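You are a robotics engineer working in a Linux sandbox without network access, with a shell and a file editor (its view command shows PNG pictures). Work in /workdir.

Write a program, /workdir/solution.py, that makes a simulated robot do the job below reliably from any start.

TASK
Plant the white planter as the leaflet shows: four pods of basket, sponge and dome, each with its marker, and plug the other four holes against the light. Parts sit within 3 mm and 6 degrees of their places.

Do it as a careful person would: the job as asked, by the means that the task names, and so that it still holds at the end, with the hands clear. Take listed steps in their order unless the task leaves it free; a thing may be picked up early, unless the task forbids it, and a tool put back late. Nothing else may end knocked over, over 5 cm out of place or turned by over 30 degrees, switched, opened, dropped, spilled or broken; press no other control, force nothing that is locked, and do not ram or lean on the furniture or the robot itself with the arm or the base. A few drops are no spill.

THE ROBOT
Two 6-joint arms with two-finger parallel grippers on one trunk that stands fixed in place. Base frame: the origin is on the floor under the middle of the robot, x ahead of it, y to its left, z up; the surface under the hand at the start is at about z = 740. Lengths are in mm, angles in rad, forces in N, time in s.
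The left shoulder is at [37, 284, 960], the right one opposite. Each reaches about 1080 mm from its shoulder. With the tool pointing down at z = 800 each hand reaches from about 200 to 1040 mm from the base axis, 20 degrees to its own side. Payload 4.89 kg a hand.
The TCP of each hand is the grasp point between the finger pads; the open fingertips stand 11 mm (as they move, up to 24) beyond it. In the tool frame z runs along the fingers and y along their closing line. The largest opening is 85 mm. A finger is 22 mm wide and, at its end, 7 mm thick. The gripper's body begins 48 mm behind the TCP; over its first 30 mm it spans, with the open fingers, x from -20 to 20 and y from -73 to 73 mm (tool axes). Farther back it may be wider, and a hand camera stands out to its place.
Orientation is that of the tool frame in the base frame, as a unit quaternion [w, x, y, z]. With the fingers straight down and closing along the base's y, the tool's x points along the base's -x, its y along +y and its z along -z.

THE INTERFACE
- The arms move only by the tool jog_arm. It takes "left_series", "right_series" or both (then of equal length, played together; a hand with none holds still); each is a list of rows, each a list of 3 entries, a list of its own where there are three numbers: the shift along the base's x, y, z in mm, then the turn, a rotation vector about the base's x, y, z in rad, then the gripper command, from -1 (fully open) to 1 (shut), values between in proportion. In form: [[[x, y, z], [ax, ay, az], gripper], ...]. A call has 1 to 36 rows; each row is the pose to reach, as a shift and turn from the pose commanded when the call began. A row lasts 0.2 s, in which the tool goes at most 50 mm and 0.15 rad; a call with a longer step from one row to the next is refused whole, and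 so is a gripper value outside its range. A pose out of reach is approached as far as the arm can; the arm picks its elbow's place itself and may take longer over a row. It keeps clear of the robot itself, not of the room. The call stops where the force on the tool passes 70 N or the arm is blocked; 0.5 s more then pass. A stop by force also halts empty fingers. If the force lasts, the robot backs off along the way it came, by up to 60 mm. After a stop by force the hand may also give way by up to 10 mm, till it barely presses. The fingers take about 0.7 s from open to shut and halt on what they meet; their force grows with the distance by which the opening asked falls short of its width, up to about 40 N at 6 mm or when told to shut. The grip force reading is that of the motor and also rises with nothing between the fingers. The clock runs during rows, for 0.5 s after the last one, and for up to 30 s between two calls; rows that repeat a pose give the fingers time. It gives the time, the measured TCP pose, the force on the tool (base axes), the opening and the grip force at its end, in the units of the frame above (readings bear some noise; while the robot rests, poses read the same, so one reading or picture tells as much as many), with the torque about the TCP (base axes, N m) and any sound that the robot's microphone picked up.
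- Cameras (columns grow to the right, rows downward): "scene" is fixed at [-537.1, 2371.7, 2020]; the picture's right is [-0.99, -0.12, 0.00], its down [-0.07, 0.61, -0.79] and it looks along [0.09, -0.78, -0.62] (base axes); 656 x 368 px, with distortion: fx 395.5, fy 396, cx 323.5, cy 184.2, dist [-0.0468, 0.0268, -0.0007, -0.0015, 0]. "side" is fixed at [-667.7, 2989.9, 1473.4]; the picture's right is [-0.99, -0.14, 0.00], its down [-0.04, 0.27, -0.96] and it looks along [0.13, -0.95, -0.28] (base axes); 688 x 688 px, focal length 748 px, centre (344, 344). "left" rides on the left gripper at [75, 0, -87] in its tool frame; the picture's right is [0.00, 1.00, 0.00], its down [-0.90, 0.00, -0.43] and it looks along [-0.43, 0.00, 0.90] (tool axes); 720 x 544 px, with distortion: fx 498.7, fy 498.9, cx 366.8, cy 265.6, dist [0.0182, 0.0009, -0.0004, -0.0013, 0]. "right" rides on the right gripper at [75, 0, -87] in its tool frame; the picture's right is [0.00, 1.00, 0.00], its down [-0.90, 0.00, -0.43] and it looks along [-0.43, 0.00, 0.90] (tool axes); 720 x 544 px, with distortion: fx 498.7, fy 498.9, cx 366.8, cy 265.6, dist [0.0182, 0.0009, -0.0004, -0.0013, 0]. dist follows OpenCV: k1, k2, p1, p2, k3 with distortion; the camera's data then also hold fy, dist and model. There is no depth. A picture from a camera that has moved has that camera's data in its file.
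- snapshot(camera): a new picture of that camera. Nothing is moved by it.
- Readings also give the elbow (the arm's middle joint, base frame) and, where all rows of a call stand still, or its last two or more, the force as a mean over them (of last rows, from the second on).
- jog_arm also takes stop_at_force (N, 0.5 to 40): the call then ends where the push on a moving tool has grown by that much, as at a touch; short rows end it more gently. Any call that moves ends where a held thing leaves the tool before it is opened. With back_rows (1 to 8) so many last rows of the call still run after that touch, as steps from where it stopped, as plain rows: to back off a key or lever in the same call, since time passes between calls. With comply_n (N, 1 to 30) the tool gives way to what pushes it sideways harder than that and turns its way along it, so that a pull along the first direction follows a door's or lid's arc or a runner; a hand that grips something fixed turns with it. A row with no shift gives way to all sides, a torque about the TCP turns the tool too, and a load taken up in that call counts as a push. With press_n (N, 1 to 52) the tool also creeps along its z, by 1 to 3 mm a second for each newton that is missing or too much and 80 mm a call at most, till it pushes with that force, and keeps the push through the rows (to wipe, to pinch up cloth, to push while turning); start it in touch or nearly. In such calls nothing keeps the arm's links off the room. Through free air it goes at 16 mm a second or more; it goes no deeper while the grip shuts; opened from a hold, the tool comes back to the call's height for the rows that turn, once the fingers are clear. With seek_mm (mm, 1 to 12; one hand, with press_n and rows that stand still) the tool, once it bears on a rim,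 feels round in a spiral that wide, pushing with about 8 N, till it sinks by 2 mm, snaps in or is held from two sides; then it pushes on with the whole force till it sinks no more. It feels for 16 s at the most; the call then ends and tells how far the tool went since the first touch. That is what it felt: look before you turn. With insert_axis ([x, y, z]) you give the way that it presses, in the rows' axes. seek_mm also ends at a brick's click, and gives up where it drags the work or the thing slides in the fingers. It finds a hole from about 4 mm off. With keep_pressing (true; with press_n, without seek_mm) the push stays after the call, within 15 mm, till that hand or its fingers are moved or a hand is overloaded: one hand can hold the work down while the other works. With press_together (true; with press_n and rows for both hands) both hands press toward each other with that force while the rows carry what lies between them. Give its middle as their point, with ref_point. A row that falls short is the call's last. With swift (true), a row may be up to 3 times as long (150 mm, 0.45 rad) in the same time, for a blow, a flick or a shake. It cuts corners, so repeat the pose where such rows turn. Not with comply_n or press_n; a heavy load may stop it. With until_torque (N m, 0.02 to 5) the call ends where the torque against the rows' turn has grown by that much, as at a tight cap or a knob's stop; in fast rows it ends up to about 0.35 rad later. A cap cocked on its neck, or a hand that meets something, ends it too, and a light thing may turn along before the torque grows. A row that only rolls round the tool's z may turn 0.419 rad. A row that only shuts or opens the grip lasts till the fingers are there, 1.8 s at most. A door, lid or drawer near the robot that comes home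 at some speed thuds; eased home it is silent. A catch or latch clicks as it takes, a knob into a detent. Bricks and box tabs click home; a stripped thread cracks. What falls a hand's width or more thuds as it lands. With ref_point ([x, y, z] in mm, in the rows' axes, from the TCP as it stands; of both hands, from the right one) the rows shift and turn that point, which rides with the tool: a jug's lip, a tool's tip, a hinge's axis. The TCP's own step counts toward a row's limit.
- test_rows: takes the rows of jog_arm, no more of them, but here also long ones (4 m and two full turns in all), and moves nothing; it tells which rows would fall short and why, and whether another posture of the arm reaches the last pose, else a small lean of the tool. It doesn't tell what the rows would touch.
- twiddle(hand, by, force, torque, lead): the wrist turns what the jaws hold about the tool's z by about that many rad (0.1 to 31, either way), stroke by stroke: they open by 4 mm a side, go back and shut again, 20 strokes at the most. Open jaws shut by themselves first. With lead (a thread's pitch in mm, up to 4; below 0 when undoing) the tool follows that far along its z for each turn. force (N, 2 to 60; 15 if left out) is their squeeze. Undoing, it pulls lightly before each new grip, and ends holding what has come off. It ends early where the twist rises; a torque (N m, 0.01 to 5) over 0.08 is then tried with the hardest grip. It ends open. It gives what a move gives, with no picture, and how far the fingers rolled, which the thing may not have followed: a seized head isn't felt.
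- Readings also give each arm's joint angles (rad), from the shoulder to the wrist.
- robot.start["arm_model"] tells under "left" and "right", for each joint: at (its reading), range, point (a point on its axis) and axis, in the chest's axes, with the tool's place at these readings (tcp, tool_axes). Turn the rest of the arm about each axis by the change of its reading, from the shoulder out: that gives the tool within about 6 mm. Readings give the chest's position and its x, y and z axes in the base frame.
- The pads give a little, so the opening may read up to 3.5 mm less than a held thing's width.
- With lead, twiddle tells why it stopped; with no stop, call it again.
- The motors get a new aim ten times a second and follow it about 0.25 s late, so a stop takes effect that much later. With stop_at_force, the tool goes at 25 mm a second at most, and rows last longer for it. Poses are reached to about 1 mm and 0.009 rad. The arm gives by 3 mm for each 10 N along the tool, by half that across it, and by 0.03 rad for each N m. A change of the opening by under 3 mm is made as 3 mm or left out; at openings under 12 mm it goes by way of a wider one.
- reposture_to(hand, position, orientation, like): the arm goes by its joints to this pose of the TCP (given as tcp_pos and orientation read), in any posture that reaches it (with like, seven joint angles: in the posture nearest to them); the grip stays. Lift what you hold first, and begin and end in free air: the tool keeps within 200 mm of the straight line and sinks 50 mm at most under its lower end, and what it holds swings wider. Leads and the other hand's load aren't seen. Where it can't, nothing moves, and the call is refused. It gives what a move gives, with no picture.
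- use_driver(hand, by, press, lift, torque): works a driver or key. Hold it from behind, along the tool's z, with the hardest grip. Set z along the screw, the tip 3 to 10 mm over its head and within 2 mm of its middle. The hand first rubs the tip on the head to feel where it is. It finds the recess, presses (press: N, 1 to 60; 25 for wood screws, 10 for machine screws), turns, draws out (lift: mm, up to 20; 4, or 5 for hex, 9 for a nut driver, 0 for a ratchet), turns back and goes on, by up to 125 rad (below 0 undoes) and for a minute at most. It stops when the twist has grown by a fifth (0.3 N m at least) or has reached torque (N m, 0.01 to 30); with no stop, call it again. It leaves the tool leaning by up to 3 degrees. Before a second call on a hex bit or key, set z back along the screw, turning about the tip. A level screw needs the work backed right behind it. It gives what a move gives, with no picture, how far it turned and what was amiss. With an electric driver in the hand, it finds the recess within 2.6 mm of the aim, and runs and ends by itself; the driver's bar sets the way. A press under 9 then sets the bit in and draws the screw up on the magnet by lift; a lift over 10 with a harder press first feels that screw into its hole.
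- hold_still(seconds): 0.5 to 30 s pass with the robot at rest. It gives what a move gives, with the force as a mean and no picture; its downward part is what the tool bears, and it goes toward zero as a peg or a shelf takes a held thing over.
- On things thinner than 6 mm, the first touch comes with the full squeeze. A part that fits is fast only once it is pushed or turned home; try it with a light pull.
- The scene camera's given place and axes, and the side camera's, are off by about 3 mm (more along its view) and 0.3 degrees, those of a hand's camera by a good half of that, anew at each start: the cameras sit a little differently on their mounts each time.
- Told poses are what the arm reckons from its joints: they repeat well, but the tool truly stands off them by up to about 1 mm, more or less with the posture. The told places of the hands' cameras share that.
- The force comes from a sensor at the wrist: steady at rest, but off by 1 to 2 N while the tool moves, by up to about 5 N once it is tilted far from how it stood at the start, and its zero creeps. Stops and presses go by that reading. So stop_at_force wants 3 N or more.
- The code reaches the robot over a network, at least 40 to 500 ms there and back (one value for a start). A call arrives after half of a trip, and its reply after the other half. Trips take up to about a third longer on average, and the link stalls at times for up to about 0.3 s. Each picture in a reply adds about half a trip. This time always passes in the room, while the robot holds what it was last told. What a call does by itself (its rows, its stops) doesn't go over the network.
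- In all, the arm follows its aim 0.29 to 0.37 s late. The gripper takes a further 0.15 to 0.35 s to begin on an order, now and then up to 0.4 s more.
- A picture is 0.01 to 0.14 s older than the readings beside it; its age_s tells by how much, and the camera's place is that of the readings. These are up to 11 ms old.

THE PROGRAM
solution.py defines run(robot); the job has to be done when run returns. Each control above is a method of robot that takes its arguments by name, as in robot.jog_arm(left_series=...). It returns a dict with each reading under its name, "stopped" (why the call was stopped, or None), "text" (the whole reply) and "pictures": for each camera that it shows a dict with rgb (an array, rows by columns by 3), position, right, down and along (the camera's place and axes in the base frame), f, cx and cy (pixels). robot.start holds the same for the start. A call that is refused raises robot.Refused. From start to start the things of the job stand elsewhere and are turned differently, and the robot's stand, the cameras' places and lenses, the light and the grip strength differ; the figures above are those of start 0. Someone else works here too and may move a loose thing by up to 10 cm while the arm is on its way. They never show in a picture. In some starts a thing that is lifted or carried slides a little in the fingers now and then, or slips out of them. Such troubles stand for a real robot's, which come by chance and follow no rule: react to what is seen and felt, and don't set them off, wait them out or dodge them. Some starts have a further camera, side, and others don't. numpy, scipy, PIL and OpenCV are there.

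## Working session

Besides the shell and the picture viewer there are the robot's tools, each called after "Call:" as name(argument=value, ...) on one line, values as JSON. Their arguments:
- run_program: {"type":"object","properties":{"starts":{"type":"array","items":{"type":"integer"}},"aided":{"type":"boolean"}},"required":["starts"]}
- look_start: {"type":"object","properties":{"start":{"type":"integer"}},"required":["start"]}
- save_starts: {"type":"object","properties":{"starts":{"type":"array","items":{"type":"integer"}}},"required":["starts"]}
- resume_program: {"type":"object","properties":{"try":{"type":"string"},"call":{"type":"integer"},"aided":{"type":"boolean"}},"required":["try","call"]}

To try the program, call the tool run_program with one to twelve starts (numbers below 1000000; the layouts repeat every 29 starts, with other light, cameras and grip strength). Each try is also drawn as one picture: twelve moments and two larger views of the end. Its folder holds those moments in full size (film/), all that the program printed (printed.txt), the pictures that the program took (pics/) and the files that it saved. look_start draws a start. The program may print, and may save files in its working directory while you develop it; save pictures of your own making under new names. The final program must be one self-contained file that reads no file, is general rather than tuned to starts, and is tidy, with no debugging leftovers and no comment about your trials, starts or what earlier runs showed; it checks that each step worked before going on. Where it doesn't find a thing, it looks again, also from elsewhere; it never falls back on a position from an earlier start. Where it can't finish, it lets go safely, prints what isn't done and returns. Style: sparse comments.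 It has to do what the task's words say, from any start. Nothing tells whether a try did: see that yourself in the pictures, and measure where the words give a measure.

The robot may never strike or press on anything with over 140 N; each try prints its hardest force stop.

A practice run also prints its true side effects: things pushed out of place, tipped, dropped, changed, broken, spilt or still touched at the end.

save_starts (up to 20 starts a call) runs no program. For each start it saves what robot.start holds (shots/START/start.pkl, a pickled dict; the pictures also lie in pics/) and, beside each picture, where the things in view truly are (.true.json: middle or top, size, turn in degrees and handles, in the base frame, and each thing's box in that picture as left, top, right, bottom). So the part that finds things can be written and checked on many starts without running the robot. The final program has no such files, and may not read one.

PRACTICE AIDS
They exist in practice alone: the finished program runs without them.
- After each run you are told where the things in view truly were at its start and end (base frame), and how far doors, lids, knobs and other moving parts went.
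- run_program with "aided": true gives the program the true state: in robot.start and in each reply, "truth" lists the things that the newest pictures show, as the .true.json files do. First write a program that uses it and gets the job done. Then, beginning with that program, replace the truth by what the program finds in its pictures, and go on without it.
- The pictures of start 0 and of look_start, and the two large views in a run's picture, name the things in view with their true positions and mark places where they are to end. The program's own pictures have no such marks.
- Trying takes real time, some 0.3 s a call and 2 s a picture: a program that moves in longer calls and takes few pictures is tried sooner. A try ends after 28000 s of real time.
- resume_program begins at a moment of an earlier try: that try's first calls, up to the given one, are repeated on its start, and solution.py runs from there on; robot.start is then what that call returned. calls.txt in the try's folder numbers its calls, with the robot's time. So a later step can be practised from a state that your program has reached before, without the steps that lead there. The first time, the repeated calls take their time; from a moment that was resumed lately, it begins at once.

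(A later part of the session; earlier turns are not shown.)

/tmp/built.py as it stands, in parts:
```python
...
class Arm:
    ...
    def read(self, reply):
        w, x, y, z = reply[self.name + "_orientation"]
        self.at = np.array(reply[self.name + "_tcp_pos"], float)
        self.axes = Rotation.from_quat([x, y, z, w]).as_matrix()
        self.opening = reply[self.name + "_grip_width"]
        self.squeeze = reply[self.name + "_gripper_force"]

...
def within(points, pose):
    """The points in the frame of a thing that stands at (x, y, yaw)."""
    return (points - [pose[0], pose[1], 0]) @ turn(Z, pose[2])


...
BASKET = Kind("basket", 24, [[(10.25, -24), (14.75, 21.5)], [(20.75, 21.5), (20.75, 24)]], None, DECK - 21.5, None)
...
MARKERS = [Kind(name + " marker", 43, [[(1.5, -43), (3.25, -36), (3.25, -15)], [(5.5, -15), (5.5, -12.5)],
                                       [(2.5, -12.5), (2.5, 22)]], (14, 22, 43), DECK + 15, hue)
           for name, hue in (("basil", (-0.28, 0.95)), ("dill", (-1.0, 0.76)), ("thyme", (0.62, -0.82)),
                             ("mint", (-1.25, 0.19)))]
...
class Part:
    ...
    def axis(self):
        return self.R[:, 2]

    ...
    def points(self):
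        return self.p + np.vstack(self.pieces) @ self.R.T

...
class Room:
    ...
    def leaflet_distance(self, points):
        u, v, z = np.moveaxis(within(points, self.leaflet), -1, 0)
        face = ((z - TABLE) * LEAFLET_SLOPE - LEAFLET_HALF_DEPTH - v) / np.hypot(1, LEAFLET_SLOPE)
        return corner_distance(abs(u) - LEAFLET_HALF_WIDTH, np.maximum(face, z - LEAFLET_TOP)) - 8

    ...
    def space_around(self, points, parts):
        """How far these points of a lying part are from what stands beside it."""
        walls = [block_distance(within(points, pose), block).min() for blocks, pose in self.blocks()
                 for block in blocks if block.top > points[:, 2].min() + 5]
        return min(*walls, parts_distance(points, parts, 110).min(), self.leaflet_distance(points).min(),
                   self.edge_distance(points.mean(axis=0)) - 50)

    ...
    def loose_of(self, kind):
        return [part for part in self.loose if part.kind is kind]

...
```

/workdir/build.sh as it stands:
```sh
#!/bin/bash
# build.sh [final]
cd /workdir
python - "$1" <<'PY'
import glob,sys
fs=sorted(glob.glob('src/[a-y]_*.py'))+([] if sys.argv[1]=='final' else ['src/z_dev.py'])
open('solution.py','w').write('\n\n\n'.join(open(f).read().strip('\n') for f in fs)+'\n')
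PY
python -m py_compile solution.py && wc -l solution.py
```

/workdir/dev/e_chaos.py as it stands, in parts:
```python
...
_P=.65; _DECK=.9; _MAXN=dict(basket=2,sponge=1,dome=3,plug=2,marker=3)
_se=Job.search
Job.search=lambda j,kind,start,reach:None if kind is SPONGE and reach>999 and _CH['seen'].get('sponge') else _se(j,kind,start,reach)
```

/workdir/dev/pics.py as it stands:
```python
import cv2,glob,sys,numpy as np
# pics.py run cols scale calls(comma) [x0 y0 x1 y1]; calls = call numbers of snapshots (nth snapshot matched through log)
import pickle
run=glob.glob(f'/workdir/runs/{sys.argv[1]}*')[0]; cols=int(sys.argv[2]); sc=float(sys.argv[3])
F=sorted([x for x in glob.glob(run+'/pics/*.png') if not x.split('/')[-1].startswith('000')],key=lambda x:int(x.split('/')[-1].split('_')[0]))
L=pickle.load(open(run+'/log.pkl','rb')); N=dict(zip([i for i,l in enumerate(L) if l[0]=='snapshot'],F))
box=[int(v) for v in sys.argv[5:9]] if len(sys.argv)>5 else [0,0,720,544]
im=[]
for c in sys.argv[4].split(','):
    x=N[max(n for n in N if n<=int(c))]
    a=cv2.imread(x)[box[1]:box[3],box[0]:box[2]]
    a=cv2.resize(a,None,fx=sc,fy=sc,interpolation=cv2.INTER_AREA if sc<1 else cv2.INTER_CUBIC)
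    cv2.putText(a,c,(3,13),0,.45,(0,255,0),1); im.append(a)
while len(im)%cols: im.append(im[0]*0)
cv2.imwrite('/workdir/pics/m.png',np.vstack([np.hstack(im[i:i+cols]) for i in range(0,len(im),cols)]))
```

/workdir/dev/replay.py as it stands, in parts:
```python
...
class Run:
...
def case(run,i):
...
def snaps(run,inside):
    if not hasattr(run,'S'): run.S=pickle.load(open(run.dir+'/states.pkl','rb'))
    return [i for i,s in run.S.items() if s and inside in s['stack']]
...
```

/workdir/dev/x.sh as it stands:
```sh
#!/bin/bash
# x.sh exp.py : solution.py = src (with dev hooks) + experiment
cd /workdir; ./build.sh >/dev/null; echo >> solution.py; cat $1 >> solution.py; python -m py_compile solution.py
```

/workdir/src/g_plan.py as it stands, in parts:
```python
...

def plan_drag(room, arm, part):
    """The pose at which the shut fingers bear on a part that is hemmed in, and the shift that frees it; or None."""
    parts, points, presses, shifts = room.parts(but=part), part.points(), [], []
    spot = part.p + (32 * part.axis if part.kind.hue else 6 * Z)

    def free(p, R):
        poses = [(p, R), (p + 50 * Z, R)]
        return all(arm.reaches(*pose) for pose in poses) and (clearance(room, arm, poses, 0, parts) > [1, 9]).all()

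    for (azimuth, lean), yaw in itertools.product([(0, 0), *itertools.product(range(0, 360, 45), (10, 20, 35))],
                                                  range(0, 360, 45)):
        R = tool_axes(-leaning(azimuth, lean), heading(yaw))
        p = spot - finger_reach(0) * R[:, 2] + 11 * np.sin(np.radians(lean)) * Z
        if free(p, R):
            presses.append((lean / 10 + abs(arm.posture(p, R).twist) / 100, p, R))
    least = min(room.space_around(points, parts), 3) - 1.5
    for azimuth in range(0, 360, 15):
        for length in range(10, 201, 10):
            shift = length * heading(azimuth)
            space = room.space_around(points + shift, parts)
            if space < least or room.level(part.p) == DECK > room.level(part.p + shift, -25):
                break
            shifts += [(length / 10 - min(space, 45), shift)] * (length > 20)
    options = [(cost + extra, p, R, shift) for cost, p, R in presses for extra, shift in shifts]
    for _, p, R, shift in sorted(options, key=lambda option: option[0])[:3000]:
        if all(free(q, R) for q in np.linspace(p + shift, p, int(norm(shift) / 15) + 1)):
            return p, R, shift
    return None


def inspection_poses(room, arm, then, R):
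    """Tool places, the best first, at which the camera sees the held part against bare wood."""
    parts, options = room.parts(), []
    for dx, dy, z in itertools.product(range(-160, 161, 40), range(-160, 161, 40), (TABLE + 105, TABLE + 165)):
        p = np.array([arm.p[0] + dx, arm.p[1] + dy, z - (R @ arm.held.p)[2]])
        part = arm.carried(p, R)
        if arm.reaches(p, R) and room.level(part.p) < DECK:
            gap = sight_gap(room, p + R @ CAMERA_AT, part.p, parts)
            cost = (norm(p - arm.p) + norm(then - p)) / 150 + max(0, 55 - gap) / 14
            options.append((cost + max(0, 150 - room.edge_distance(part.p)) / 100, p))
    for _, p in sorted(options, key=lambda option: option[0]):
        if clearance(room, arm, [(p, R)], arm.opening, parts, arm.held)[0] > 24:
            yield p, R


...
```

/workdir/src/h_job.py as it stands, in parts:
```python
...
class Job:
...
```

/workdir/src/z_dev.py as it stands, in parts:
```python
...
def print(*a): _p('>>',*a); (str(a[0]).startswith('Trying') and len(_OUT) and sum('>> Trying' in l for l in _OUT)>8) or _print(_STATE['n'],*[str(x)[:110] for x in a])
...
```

```bash
cd /workdir; awk -F'[][ ]' '$2>135' runs/049_start2/dev.txt | grep -v "deck\|look_around\|held" | sed 's/array//g' | cut -c1-130 | head -48
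```

```text
[140 302] examine sponge [473.2, 326.2, 768.0] t0 az0 m0.21 sunk  | true d[0.2, 0.2, 0.0] t0 y-90
[140 302] plan c1.1 w23.5 open38 tool tilt 0 lean 0 twist -6 site 0 0.9s
[147 317] took ask20.0 w23.3 f5.7 [-0.2  0.  29.1]
[149 323] release sponge [449.1, 289.0, 778.7] t50 az-0 m0.00 F [-1.1, -0.9, -0.9] w23.3
[163 354] examine sponge [370.8, 307.5, 768.0] t0 az0 m0.13  | true d[0.8, -0.5, 0.0] t0 y-43
[163 354] plan c1.4 w23.5 open38 tool tilt 10 lean 10 twist -3 site 0 0.9s
[170 371] took ask20.0 w22.8 f4.9 [-2.5 -0.1 30. ]
[176 381] release sponge [426.8, 92.1, 831.1] t0 az-144 m0.00 F [-0.5, -0.3, -0.3] w22.8
[188 408] examine sponge [455.9, 289.0, 759.5] t87 az-0 m0.37  | true d[0.9, -0.0, 0.5] t84 y-90
[188 408] plan c16.2 w38 open53 tool tilt 3 lean 90 twist 89 site None 11.1s
[195 434] took ask33.0 w36.0 f7.5 [ 0.1 -0.  19.1]
[198 446]    stopped: stopped in row 10 (left hand): the force on the tool changed by as muc
[198 446] release sponge [412.1, 404.8, 751.8] t90 az150 m0.00 F [-0.1, 0.1, 0.4] w36.0
[206 463] examine sponge [538.4, 385.8, 750.7] t81 az93 m0.18  | true d[0.4, -0.2, 0.7] t84 y19
[206 463] plan c4.3 w23.5 open38 tool tilt 41 lean 40 twist 52 site 3 3.6s
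[213 479] took ask20.0 w23.3 f5.7 [ 4.2  0.1 28.4]
[220 497] release sponge [487.1, -37.7, 837.2] t0 az-66 m0.00 F [0.3, 1.0, 0.9] w23.3
[230 521] examine sponge [412.2, 404.0, 750.1] t84 az150 m0.18  | true d[1.2, -0.0, 0.1] t84 y61
[230 521] plan c12.8 w23.5 open38 tool tilt 6 lean 90 twist -47 site None 0.5s
[237 534] took ask20.0 w23.3 f6.0 [-13.9   0.   18.4]
[240 542] release sponge [442.0, 434.8, 750.6] t82 az-90 m0.00 F [-0.3, 0.0, 0.5] w23.3
[249 562] examine sponge [442.0, 434.7, 750.1] t85 az-89 m0.13  | true d[1.0, 0.7, 0.1] t84 y-179
[249 562] plan c4.9 w23.5 open38 tool tilt 45 lean 40 twist -78 site 3 1.6s
[256 578] took ask20.0 w23.3 f5.9 [ 3.9 -0.  31. ]
[262 593] release sponge [514.6, 54.3, 835.3] t0 az56 m0.00 F [-0.4, 1.2, 1.0] w23.3
[270 608] examine sponge [578.4, 289.3, 760.2] t88 az1 m0.21 
[270 608] plan c15.8 w38 open53 tool tilt 2 lean 90 twist -89 site None 6.3s
[278 631] took ask33.0 w36.0 f8.1 [ 0.4  0.  17.5]
[280 638]    stopped: stopped in row 10 (left hand): the force on the tool changed by as muc
[280 638] release sponge [577.0, 404.9, 752.2] t90 az60 m0.00 F [-0.9, -0.2, 0.9] w36.0
[288 654] examine sponge [578.7, 403.3, 749.9] t84 az58 m0.14 
[288 654] plan c4.6 w23.5 open38 tool tilt 44 lean 40 twist 25 site 7 1.2s
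[295 668] took ask20.0 w23.3 f5.7 [ 4.3  0.  31.4]
[302 685] release sponge [575.2, -76.6, 834.5] t0 az-105 m0.00 F [-0.4, 0.8, 0.7] w23.3
[305 692] end real 340s cpu 69s
```

```bash
cd /workdir
sed -i 's/^_P=.*/_P=.6; _DECK=.15; _MAXN=dict(basket=2,sponge=2,dome=2,plug=2,marker=3)/; s/^_se=Job.search/_LIMIT["calls"]=2200/; /^Job.search=/d' dev/e_chaos.py; echo "_wrap(_G,'plan_drag',lambda r,t,*a:_p('drag',r and (r[0].round(),r[1][:,2].round(2),r[2].round()),'%.1fs'%t))" >> dev/e_chaos.py; tail -4 dev/e_chaos.py; dev/x.sh dev/e_chaos.py; cat dev/sum.py
```

```text
_Rec.__getattr__=_ga2
_P=.6; _DECK=.15; _MAXN=dict(basket=2,sponge=2,dome=2,plug=2,marker=3)
_LIMIT["calls"]=2200
_wrap(_G,'plan_drag',lambda r,t,*a:_p('drag',r and (r[0].round(),r[1][:,2].round(2),r[2].round()),'%.1fs'%t))
import sys,glob,re
# sum.py RUN : the log without the routine lines
for d in sorted(glob.glob('/workdir/runs/%s*'%sys.argv[1])):
    print('==',d.split('/')[-1]); L=open(d+'/dev.txt').read().split('\n'); keep=set()
    for i,l in enumerate(L):
        odd=any(w in l for w in('>>','CHAOS','heard','Traceback','Error','File ','look_around','end real','False','sank','search'))
        if 'examine' in l:
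            m=re.search(r' t(\d+) az.* m([\d.]+)',l); t=re.search(r'true d\[(.*?)\] t(\d+)',l)
            odd=float(m[2])>.3 or int(m[1])>0 and '-t' in sys.argv or t and (max(abs(float(x)) for x in t[1].split(','))>2.5 or abs(int(t[2])-int(m[1]))>5)
        if 'held [' in l and 'true-prior' in l:
            a=[float(x) for x in re.search(r'held \[(.*?)\]',l)[1].split()]; b=[float(x) for x in re.search(r'tool\) \[(.*?)\]',l)[1].split(',')]
            odd=max(abs(x-y) for x,y in zip(a,b))>2.5
        if odd: keep.add(i)
        if '>> Trying' in l and 'slipped' not in l: keep.update([i-1,i-2])
    known=set(); idle=0; last=None
    for i,l in enumerate(L):
        if 'look_around' in l or ' scan ' in l:
            now=set(re.findall(r'\w+\(-?\d+,-?\d+ t\d+ m[\d.-]+\)',l)); new=[q for q in now if q not in known and not any(q[:4]==k[:4] and abs(int(re.findall(r'-?\d+',q)[0])-int(re.findall(r'-?\d+',k)[0]))<4 and abs(int(re.findall(r'-?\d+',q)[1])-int(re.findall(r'-?\d+',k)[1]))<4 for k in known)]; known=now
            if ' scan ' in l: continue
            if not new: idle+=1; continue
            l=l[:l.index(']',l.index('look_around'))+1]+' NEW '+' '.join(new)
        if i in keep and 'heard:  thud' not in l and 'slipped' not in l or 'slipped' in l and not any('CHAOS' in m for m in L[i-4:i]):
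            if idle: print('   (%d looks, nothing new)'%idle); idle=0
            print(re.sub(r'stopped in row \d+ \(\w+ hand\): ','',l)[:150])
```

Call:
run_program(starts=[300,301,302,303,304,305], aided=true)

```text
start 300: the program ran to its end; ended at 1765 s after 764 calls; force stops 0; side effects: none; picture: runs/050_start300/film.png
truly, at the start (base frame, mm): white planter middle [505.0, -60.0, 787.0], turned -38.0 degrees; pod basket middle [401.0, 201.0, 773.0], turned -90.0 degrees; sown peat sponge middle [339.0, 265.0, 750.0], turned -107.0 degrees; pod basket middle [473.0, 201.0, 773.0], turned -90.0 degrees; sown peat sponge middle [473.0, 276.0, 768.0], turned -90.0 degrees; pod dome middle [456.0, -301.0, 765.0], turned -88.0 degrees; hole plug middle [458.0, -374.0, 759.0], turned -63.0 degrees; pod basket middle [545.0, 201.0, 773.0], turned -90.0 degrees; sown peat sponge middle [545.0, 276.0, 768.0], turned -90.0 degrees; pod dome middle [528.0, -299.0, 765.0], turned -88.0 degrees; hole plug middle [530.0, -372.0, 759.0], turned -38.0 degrees; pod basket middle [617.0, 201.0, 773.0], turned -90.0 degrees; sown peat sponge middle [617.0, 276.0, 768.0], turned -90.0 degrees; pod dome middle [600.0, -297.0, 765.0], turned -88.0 degrees; hole plug middle [602.0, -370.0, 759.0], turned -13.0 degrees; mint marker middle [604.0, -437.0, 794.0], turned -88.0 degrees
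truly, at the end (base frame, mm): white planter middle [505.0, -60.0, 787.0], turned -38.0 degrees; pod basket middle [393.0, -11.0, 810.0], turned -128.0 degrees; sown peat sponge middle [600.0, -95.0, 807.0], turned -85.0 degrees; pod dome middle [488.0, -5.0, 844.0], turned -15.0 degrees; hole plug middle [561.0, -146.0, 835.0], turned -38.0 degrees; pod basket middle [488.0, -5.0, 810.0], turned -100.0 degrees; sown peat sponge middle [393.0, -11.0, 807.0], turned -128.0 degrees; pod dome middle [392.0, -10.0, 844.0], turned -51.0 degrees; hole plug middle [545.0, -50.0, 835.0], turned -38.0 degrees; pod basket middle [504.0, -100.0, 810.0], turned -158.0 degrees; sown peat sponge middle [488.0, -5.0, 807.0], turned -129.0 degrees; pod dome middle [505.0, -99.0, 844.0], turned -66.0 degrees; hole plug middle [432.0, 39.0, 835.0], turned -38.0 degrees; thyme marker middle [529.0, -120.0, 847.0], turned -39.0 degrees; pod basket middle [600.0, -95.0, 810.0], turned -129.0 degrees; sown peat sponge middle [504.0, -100.0, 807.0], turned -158.0 degrees
75 Trying again: the basket slipped out of the fingers
123 Trying again: the basket slipped out of the fingers
139 Trying again: the basket is no longer where it was
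242 Trying again: the arm stopped: the held thing left the tool
266 Trying again: the sponge slipped out of the fingers
357 Trying again: the dome slipped out of the fingers
421 Trying again: the dome slipped out of the fingers
557 Trying again: the plug slipped out of the fingers

start 301: the program ran to its end; ended at 2069 s after 888 calls; force stops 0; side effects: none; picture: runs/050_start301/film.png
truly, at the start (base frame, mm): white planter middle [623.0, 1.0, 787.0], turned -90.0 degrees; pod basket middle [493.0, 218.0, 773.0], turned 153.0 degrees; sown peat sponge middle [434.0, 391.0, 750.0], turned -89.0 degrees; pod dome middle [468.0, -154.0, 756.0], turned 103.0 degrees; pod basket middle [573.0, 251.0, 773.0], turned -90.0 degrees; sown peat sponge middle [594.0, 356.0, 768.0], turned -58.0 degrees; pod dome middle [551.0, -209.0, 765.0], turned 23.0 degrees; hole plug middle [573.0, -317.0, 759.0], turned -65.0 degrees; dill marker middle [573.0, -384.0, 794.0], turned -90.0 degrees; pod basket middle [645.0, 251.0, 773.0], turned -90.0 degrees; sown peat sponge middle [653.0, 372.0, 759.0], turned 69.0 degrees; pod dome middle [645.0, -244.0, 765.0], turned -90.0 degrees; hole plug middle [654.0, -325.0, 759.0], turned 61.0 degrees; thyme marker middle [645.0, -384.0, 794.0], turned -90.0 degrees; pod basket middle [717.0, 251.0, 773.0], turned -90.0 degrees; sown peat sponge middle [733.0, 381.0, 750.0], turned -163.0 degrees
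truly, at the end (base frame, mm): white planter middle [622.0, 3.0, 787.0], turned -90.0 degrees; pod basket middle [592.0, 121.0, 810.0], turned 125.0 degrees; sown peat sponge middle [591.0, -23.0, 807.0], turned 132.0 degrees; pod dome middle [655.0, -94.0, 844.0], turned 119.0 degrees; hole plug middle [590.0, -95.0, 835.0], turned 90.0 degrees; pod basket middle [655.0, -95.0, 810.0], turned -165.0 degrees; sown peat sponge middle [655.0, -96.0, 807.0], turned -129.0 degrees; pod dome middle [591.0, -22.0, 844.0], turned 27.0 degrees; hole plug middle [654.0, 122.0, 835.0], turned 91.0 degrees; dill marker middle [654.0, 19.0, 847.0], turned 90.0 degrees; pod basket middle [591.0, -22.0, 810.0], turned -120.0 degrees; sown peat sponge middle [592.0, 121.0, 807.0], turned -104.0 degrees; pod dome middle [591.0, 121.0, 844.0], turned -31.0 degrees; hole plug middle [654.0, -21.0, 835.0], turned 91.0 degrees; thyme marker middle [590.0, -53.0, 847.0], turned -89.0 degrees; pod basket middle [655.0, 50.0, 810.0], turned -106.0 degrees
55 Trying again: the basket slipped out of the fingers
88 Trying again: the basket slipped out of the fingers
173 Trying again: the sponge slipped out of the fingers
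199 Trying again: the sponge slipped out of the fingers
409 Trying again: the dome slipped out of the fingers
447 Trying again: the dome is no longer where it was
500 Trying again: the plug slipped out of the fingers
591 Trying again: the plug slipped out of the fingers
ABORT

start 302: the program ran to its end; ended at 857 s after 285 calls; force stops 0; side effects: none; picture: runs/050_start302/film.png
truly, at the start (base frame, mm): white planter middle [586.0, -7.0, 787.0], turned -85.0 degrees; pod basket middle [455.0, 186.0, 755.0], turned -153.0 degrees; sown peat sponge middle [487.0, 395.0, 750.0], turned 4.0 degrees; hole plug middle [449.0, -275.0, 759.0], turned -43.0 degrees; pod basket middle [523.0, 251.0, 773.0], turned -90.0 degrees; sown peat sponge middle [523.0, 326.0, 768.0], turned -90.0 degrees; pod dome middle [523.0, -244.0, 765.0], turned -90.0 degrees; hole plug middle [523.0, -317.0, 759.0], turned -65.0 degrees; dill marker middle [523.0, -384.0, 794.0], turned -90.0 degrees; pod basket middle [595.0, 251.0, 773.0], turned -90.0 degrees; sown peat sponge middle [610.0, 359.0, 768.0], turned 34.0 degrees; pod dome middle [603.0, -214.0, 765.0], turned -133.0 degrees; hole plug middle [595.0, -317.0, 759.0], turned -40.0 degrees; thyme marker middle [595.0, -384.0, 794.0], turned -90.0 degrees; pod basket middle [667.0, 251.0, 773.0], turned -90.0 degrees; sown peat sponge middle [667.0, 326.0, 768.0], turned -90.0 degrees
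truly, at the end (base frame, mm): white planter middle [586.0, -7.0, 787.0], turned -85.0 degrees; pod basket middle [556.0, -34.0, 810.0], turned -125.0 degrees; sown peat sponge middle [487.0, 395.0, 750.0], turned 4.0 degrees; pod basket middle [577.0, 168.0, 755.0], turned -64.0 degrees; sown peat sponge middle [523.0, 326.0, 768.0], turned -90.0 degrees; pod dome middle [523.0, -244.0, 765.0], turned -90.0 degrees; pod basket middle [545.0, 109.0, 810.0], turned -116.0 degrees; sown peat sponge middle [610.0, 359.0, 768.0], turned 34.0 degrees; hole plug middle [595.0, -317.0, 759.0], turned -40.0 degrees; pod basket middle [614.0, 43.0, 810.0], turned -116.0 degrees; sown peat sponge middle [667.0, 326.0, 768.0], turned -90.0 degrees; pod dome middle [667.0, -244.0, 765.0], turned -90.0 degrees; hole plug middle [667.0, -317.0, 759.0], turned -15.0 degrees; basket board middle [559.0, 286.0, 752.0], turned -90.0 degrees; planting leaflet middle [873.0, -81.0, 873.0], turned -87.0 degrees
53 Trying again: the basket slipped out of the fingers
78 Trying again: the basket slipped out of the fingers
146 Trying again: there is no way to take the basket
180 Trying again: there is no way to take the basket
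195 Trying again: there is no way to take the basket
210 Trying again: there is no way to take the basket
225 Trying again: there is no way to take the basket
240 Trying again: there is no way to take the basket
ABORT

start 303: the program ran to its end; ended at 3050 s after 1212 calls; force stops 0; side effects: none; picture: runs/050_start303/film.png
truly, at the start (base frame, mm): white planter middle [463.0, -11.0, 787.0], turned -88.0 degrees; pod basket middle [305.0, 233.0, 752.0], turned -64.0 degrees; sown peat sponge middle [361.0, 310.0, 768.0], turned 93.0 degrees; pod dome middle [389.0, -245.0, 765.0], turned 135.0 degrees; hole plug middle [364.0, -313.0, 759.0], turned -25.0 degrees; pod basket middle [473.0, 251.0, 773.0], turned -90.0 degrees; sown peat sponge middle [473.0, 326.0, 768.0], turned -90.0 degrees; hole plug middle [470.0, -314.0, 759.0], turned -67.0 degrees; pod basket middle [548.0, 218.0, 773.0], turned 89.0 degrees; sown peat sponge middle [585.0, 384.0, 750.0], turned 166.0 degrees; pod dome middle [544.0, -244.0, 765.0], turned -92.0 degrees; hole plug middle [542.0, -317.0, 759.0], turned -42.0 degrees; thyme marker middle [540.0, -384.0, 794.0], turned -92.0 degrees; pod basket middle [638.0, 160.0, 764.0], turned 65.0 degrees; sown peat sponge middle [635.0, 287.0, 768.0], turned -74.0 degrees; pod dome middle [616.0, -246.0, 765.0], turned -92.0 degrees
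truly, at the end (base frame, mm): white planter middle [466.0, -11.0, 787.0], turned -88.0 degrees; pod basket middle [436.0, -37.0, 810.0], turned 88.0 degrees; sown peat sponge middle [431.0, 107.0, 807.0], turned 83.0 degrees; pod dome middle [437.0, -37.0, 844.0], turned 164.0 degrees; hole plug middle [434.0, 34.0, 835.0], turned 93.0 degrees; basil marker middle [431.0, 75.0, 847.0], turned -88.0 degrees; pod basket middle [431.0, 106.0, 810.0], turned -118.0 degrees; sown peat sponge middle [501.0, -107.0, 807.0], turned -165.0 degrees; pod dome middle [496.0, 37.0, 844.0], turned -98.0 degrees; hole plug middle [499.0, -36.0, 835.0], turned 92.0 degrees; dill marker middle [498.0, 6.0, 847.0], turned 107.0 degrees; pod basket middle [497.0, 37.0, 810.0], turned 56.0 degrees; sown peat sponge middle [437.0, -36.0, 807.0], turned 52.0 degrees; pod dome middle [431.0, 106.0, 844.0], turned -82.0 degrees; hole plug middle [439.0, -109.0, 835.0], turned 94.0 degrees; thyme marker middle [436.0, -69.0, 847.0], turned -88.0 degrees
82 Trying again: the basket is no longer where it was
113 Trying again: the basket slipped out of the fingers
158 Trying again: the basket slipped out of the fingers
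245 Trying again: the sponge slipped out of the fingers
268 Trying again: the sponge slipped out of the fingers
397 Trying again: the dome slipped out of the fingers
420 Trying again: the dome slipped out of the fingers
550 Trying again: the plug slipped out of the fingers
1212 Not done: the dill marker at hole 4

start 304: the program ran to its end; ended at 2101 s after 899 calls; force stops 0; side effects: none; picture: runs/050_start304/film.png
truly, at the start (base frame, mm): white planter middle [557.0, -21.0, 787.0], turned -33.0 degrees; pod basket middle [451.0, 201.0, 773.0], turned -90.0 degrees; sown peat sponge middle [420.0, 280.0, 768.0], turned -93.0 degrees; pod dome middle [422.0, -226.0, 756.0], turned 33.0 degrees; hole plug middle [442.0, -387.0, 759.0], turned 81.0 degrees; basil marker middle [464.0, -438.0, 794.0], turned -91.0 degrees; pod basket middle [523.0, 201.0, 773.0], turned -90.0 degrees; sown peat sponge middle [523.0, 276.0, 768.0], turned -90.0 degrees; pod dome middle [539.0, -300.0, 765.0], turned -91.0 degrees; hole plug middle [538.0, -373.0, 759.0], turned -66.0 degrees; dill marker middle [536.0, -440.0, 794.0], turned -91.0 degrees; pod basket middle [595.0, 201.0, 773.0], turned -90.0 degrees; sown peat sponge middle [612.0, 332.0, 750.0], turned -10.0 degrees; pod dome middle [503.0, -222.0, 756.0], turned 78.0 degrees; hole plug middle [610.0, -375.0, 759.0], turned -41.0 degrees; thyme marker middle [608.0, -442.0, 794.0], turned -91.0 degrees
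truly, at the end (base frame, mm): white planter middle [557.0, -21.0, 787.0], turned -33.0 degrees; pod basket middle [656.0, -47.0, 810.0], turned -11.0 degrees; sown peat sponge middle [441.0, 17.0, 807.0], turned -131.0 degrees; pod dome middle [440.0, 17.0, 844.0], turned 71.0 degrees; hole plug middle [621.0, -101.0, 835.0], turned -33.0 degrees; basil marker middle [466.0, 0.0, 847.0], turned -33.0 degrees; pod basket middle [441.0, 17.0, 810.0], turned -123.0 degrees; sown peat sponge middle [562.0, -62.0, 807.0], turned 76.0 degrees; pod dome middle [561.0, -61.0, 844.0], turned -65.0 degrees; hole plug middle [475.0, 70.0, 835.0], turned -33.0 degrees; dill marker middle [562.0, 14.0, 847.0], turned -34.0 degrees; pod basket middle [535.0, 32.0, 810.0], turned -124.0 degrees; sown peat sponge middle [656.0, -48.0, 807.0], turned 167.0 degrees; pod dome middle [656.0, -47.0, 844.0], turned 103.0 degrees; hole plug middle [596.0, -9.0, 835.0], turned -33.0 degrees; thyme marker middle [586.0, -79.0, 847.0], turned -33.0 degrees
55 Trying again: the basket slipped out of the fingers
116 Trying again: the basket slipped out of the fingers
229 Trying again: the sponge slipped out of the fingers
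252 Trying again: the sponge slipped out of the fingers
279 Trying again: the sponge slipped out of the fingers
463 Trying again: the dome slipped out of the fingers
506 Trying again: the dome slipped out of the fingers
586 Trying again: the plug slipped out of the fingers

start 305: the program ran to its end; ended at 4007 s after 1596 calls; force stops 0; side effects: pl sponge on the floor; picture: runs/050_start305/film.png
truly, at the start (base frame, mm): white planter middle [683.0, 22.0, 787.0], turned -117.0 degrees; pod basket middle [551.0, 251.0, 773.0], turned -90.0 degrees; sown peat sponge middle [486.0, 302.0, 750.0], turned -72.0 degrees; pod dome middle [551.0, -244.0, 765.0], turned -90.0 degrees; hole plug middle [551.0, -317.0, 759.0], turned -90.0 degrees; pod basket middle [623.0, 251.0, 773.0], turned -90.0 degrees; sown peat sponge middle [581.0, 381.0, 750.0], turned 1.0 degrees; pod dome middle [612.0, -210.0, 765.0], turned 48.0 degrees; hole plug middle [623.0, -317.0, 759.0], turned -65.0 degrees; dill marker middle [623.0, -384.0, 794.0], turned -90.0 degrees; pod basket middle [695.0, 251.0, 773.0], turned -90.0 degrees; sown peat sponge middle [654.0, 381.0, 750.0], turned 17.0 degrees; pod dome middle [695.0, -244.0, 765.0], turned -90.0 degrees; hole plug middle [695.0, -317.0, 759.0], turned -40.0 degrees; thyme marker middle [695.0, -384.0, 794.0], turned -90.0 degrees; pod basket middle [767.0, 251.0, 773.0], turned -90.0 degrees
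truly, at the end (base frame, mm): white planter middle [683.0, 22.0, 787.0], turned -117.0 degrees; pod basket middle [733.0, 50.0, 810.0], turned -158.0 degrees; sown peat sponge middle [-248.0, 187.0, 10.0], turned -107.0 degrees; pod dome middle [667.0, -79.0, 844.0], turned -40.0 degrees; hole plug middle [611.0, -49.0, 835.0], turned 63.0 degrees; pod basket middle [708.0, 143.0, 810.0], turned -102.0 degrees; sown peat sponge middle [666.0, -79.0, 807.0], turned 66.0 degrees; pod dome middle [643.0, 15.0, 844.0], turned 84.0 degrees; hole plug middle [699.0, -14.0, 835.0], turned 63.0 degrees; pod basket middle [643.0, 15.0, 810.0], turned -92.0 degrees; sown peat sponge middle [643.0, 15.0, 807.0], turned -26.0 degrees; pod dome middle [708.0, 143.0, 844.0], turned -57.0 degrees; hole plug middle [765.0, 115.0, 835.0], turned 63.0 degrees; pod basket middle [667.0, -79.0, 810.0], turned -117.0 degrees; sown peat sponge middle [709.0, 143.0, 807.0], turned -102.0 degrees; pod dome middle [749.0, -121.0, 757.0], turned -133.0 degrees
55 Trying again: the basket slipped out of the fingers
78 Trying again: the basket slipped out of the fingers
203 Trying again: the sponge slipped out of the fingers
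249 Trying again: the sponge slipped out of the fingers
659 Trying again: the dome slipped out of the fingers
685 Trying again: the dome slipped out of the fingers
776 Trying again: the plug slipped out of the fingers
797 Trying again: the plug slipped out of the fingers
1596 Not done: the sponge at hole 4
1596 Not done: the dome at hole 4
```

```bash
cd /workdir; python dev/sum.py 050_start301 | awk -F'[][ ]' '$2>600' | cut -c1-140 | head -40; echo; awk -F'[][ ]' '$2>95&&$2<185' runs/050_start302/dev.txt | grep -v "deck\|held" | sed 's/array//g' | cut -c1-140 | head -30
```

```text
[678 1550] CHAOS drop dill marker [ 573. -343.  845.]
[686 1565] look_around right [ 573. -343.  845.] NEW dill(561,-315 t94 m0.13)
[686 1565] searched dill marker [ 573. -343.  845.] 230 lacking 0
[766 1749] CHAOS drop mint marker [ 709. -315.  951.]
[787 1795] look_around right [ 621. -202.  740.] NEW mint(657,-308 t94 m0.25)
[787 1795] searched mint marker [ 709. -316.  951.] 230 lacking 0
[800 1827] CHAOS drop mint marker [ 727. -175.  831.]
[809 1849] look_around right [ 728. -175.  830.] NEW mint(717,-153 t94 m0.22)
[809 1849] searched mint marker [ 728. -175.  830.] 230 lacking 0
[816 1868] plan None 3.3s
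[816 1868] drag None 0.7s
[816 1868] >> Trying again: there is no way to take the mint marker
[822 1886] searched mint marker [ 717. -153.  745.] 230 lacking 0
[828 1900] plan None 3.2s
[828 1900] drag None 0.5s
[828 1900] >> Trying again: there is no way to take the mint marker
[834 1917] searched mint marker [ 717. -153.  745.] 230 lacking 0
[843 1941] plan None 4.2s
[843 1941] drag None 0.5s
[843 1941] >> Trying again: there is no way to take the mint marker
[850 1961] searched mint marker [ 717. -153.  745.] 230 lacking 0
[858 1984] plan None 3.8s
[858 1984] drag None 0.6s
[858 1984] >> Trying again: there is no way to take the mint marker
[864 2002] searched mint marker [ 718. -154.  745.] 230 lacking 0
[873 2026] plan None 4.2s
[873 2026] drag None 0.5s
[873 2026] >> Trying again: there is no way to take the mint marker
[880 2046] searched mint marker [ 717. -153.  745.] 230 lacking 0
[888 2069] end real 1093s cpu 244s

[96 209] took ask36.0 w41.7 f15.2 [ 0.4 -0.  37.1]
[102 221] release basket [545.9, 108.4, 820.3] t0 az-26 m0.00 F [-0.9, 0.6, 0.2] w41.7
[108 233] examine basket [668.4, 250.7, 773.0] t0 az0 m0.05 sunk 
[108 233] plan c0.6 w41.5 open56 tool tilt 0 lean 0 twist 3 site 3 0.4s
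[115 249] took ask36.0 w41.7 f15.8 [-0.3 -0.1 36.9]
[121 261] release basket [615.4, 42.1, 820.7] t0 az-127 m0.00 F [0.5, 0.4, 0.1] w41.7
[129 279] examine basket [456.4, 185.1, 755.6] t76 az-63 m0.09  | true d[1.4, -0.9, 0.6] t77 y-153
[129 279] plan c11.5 w41.5 open56 tool tilt 6 lean 70 twist -45 site None 2.9s
[136 295] took ask36.0 w41.7 f15.7 [22.1 -0.  22.2]
[138 303] release basket [595.0, 480.3, 757.4] t82 az-60 m0.00 F [0.0, -0.2, 1.0] w41.7
[146 323] examine basket [578.4, 167.3, 755.6] t77 az171 m0.07  | true d[1.4, -0.7, 0.6] t77 y-64
[146 323] plan None 15.2s
[146 323] drag None 0.5s
[146 323] >> Trying again: there is no way to take the basket
[152 351] examine basket [578.3, 167.3, 755.8] t78 az171 m0.07  | true d[1.3, -0.7, 0.8] t77 y-64
[152 351] searched basket [580. 167. 755.] 230 lacking 0
[158 364] examine basket [595.5, 480.8, 756.4] t80 az-58 m0.19  | true d[1.5, 0.8, 1.4] t77 y-149
[158 364] plan c2.3 w41.5 open56 tool tilt 40 lean 40 twist -55 site 4 0.4s
[166 382] took ask36.0 w41.7 f15.8 [14.7 -0.2 30.9]
[172 398] release basket [558.0, -35.4, 826.5] t0 az164 m0.00 F [0.3, 0.4, -2.3] w41.7
[180 415] examine basket [578.3, 167.4, 755.8] t78 az172 m0.07  | true d[1.3, -0.6, 0.8] t77 y-64
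[180 415] plan None 21.4s
[180 415] drag None 0.3s
[180 415] >> Trying again: there is no way to take the basket
```

```bash
cd /workdir/dev; cat > t62.py <<'E'
from replay import *
import lib
src=open('../src/g_plan.py').read(); src=src[src.index('def plan_drag'):src.index('def inspection_poses')].replace('    options = [(cost + extra','    print("presses",len(presses),"shifts",len(shifts),"space",room.space_around(points,parts))\n    options = [(cost + extra'); exec(src)
for name,i,kind in (('050_start302',186,BASKET),('050_start301',822,MARKERS[3])):
    run=Run(name); i=max(k for k in snaps(run,'examine') if k<=i); j,arm,v=case(run,i); room=j.room; q=room.loose_of(kind)[0]
    print(name,q.p.round(),round(q.tilt),q.axis.round(2),within(q.p,room.planter).round(),within(q.p,room.boards[arm.sign][1]).round(),'leaflet',room.leaflet_distance(q.points()).min().round(),q.cut)
    print(plan_drag(room,arm,q)); print(i)
E
python t62.py; cd ..; python dev/pics.py 050_start301 3 0.6 812,814,816; cp pics/m.png /tmp/a.png; python dev/pics.py 050_start302 3 0.6 142,144,146;  python -c "
import cv2,numpy as np
cv2.imwrite('pics/m.png',np.vstack([cv2.imread('/tmp/a.png'),cv2.imread('pics/m.png')]))"
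```

```text
050_start302 [578. 167. 756.] 78 [-0.97  0.14  0.21] [-176.    3.  756.] [117.  19. 756.] leaflet 141.0 -99.0
presses 0 shifts 25 space 1.6099431872563628
None
186
050_start301 [ 717. -153.  745.] 94 [-0.9  -0.44 -0.07] [156.  96. 745.] [-155.  111.  745.] leaflet 34.0 -99.0
presses 0 shifts 7 space 4.414151261607522
None
822
```

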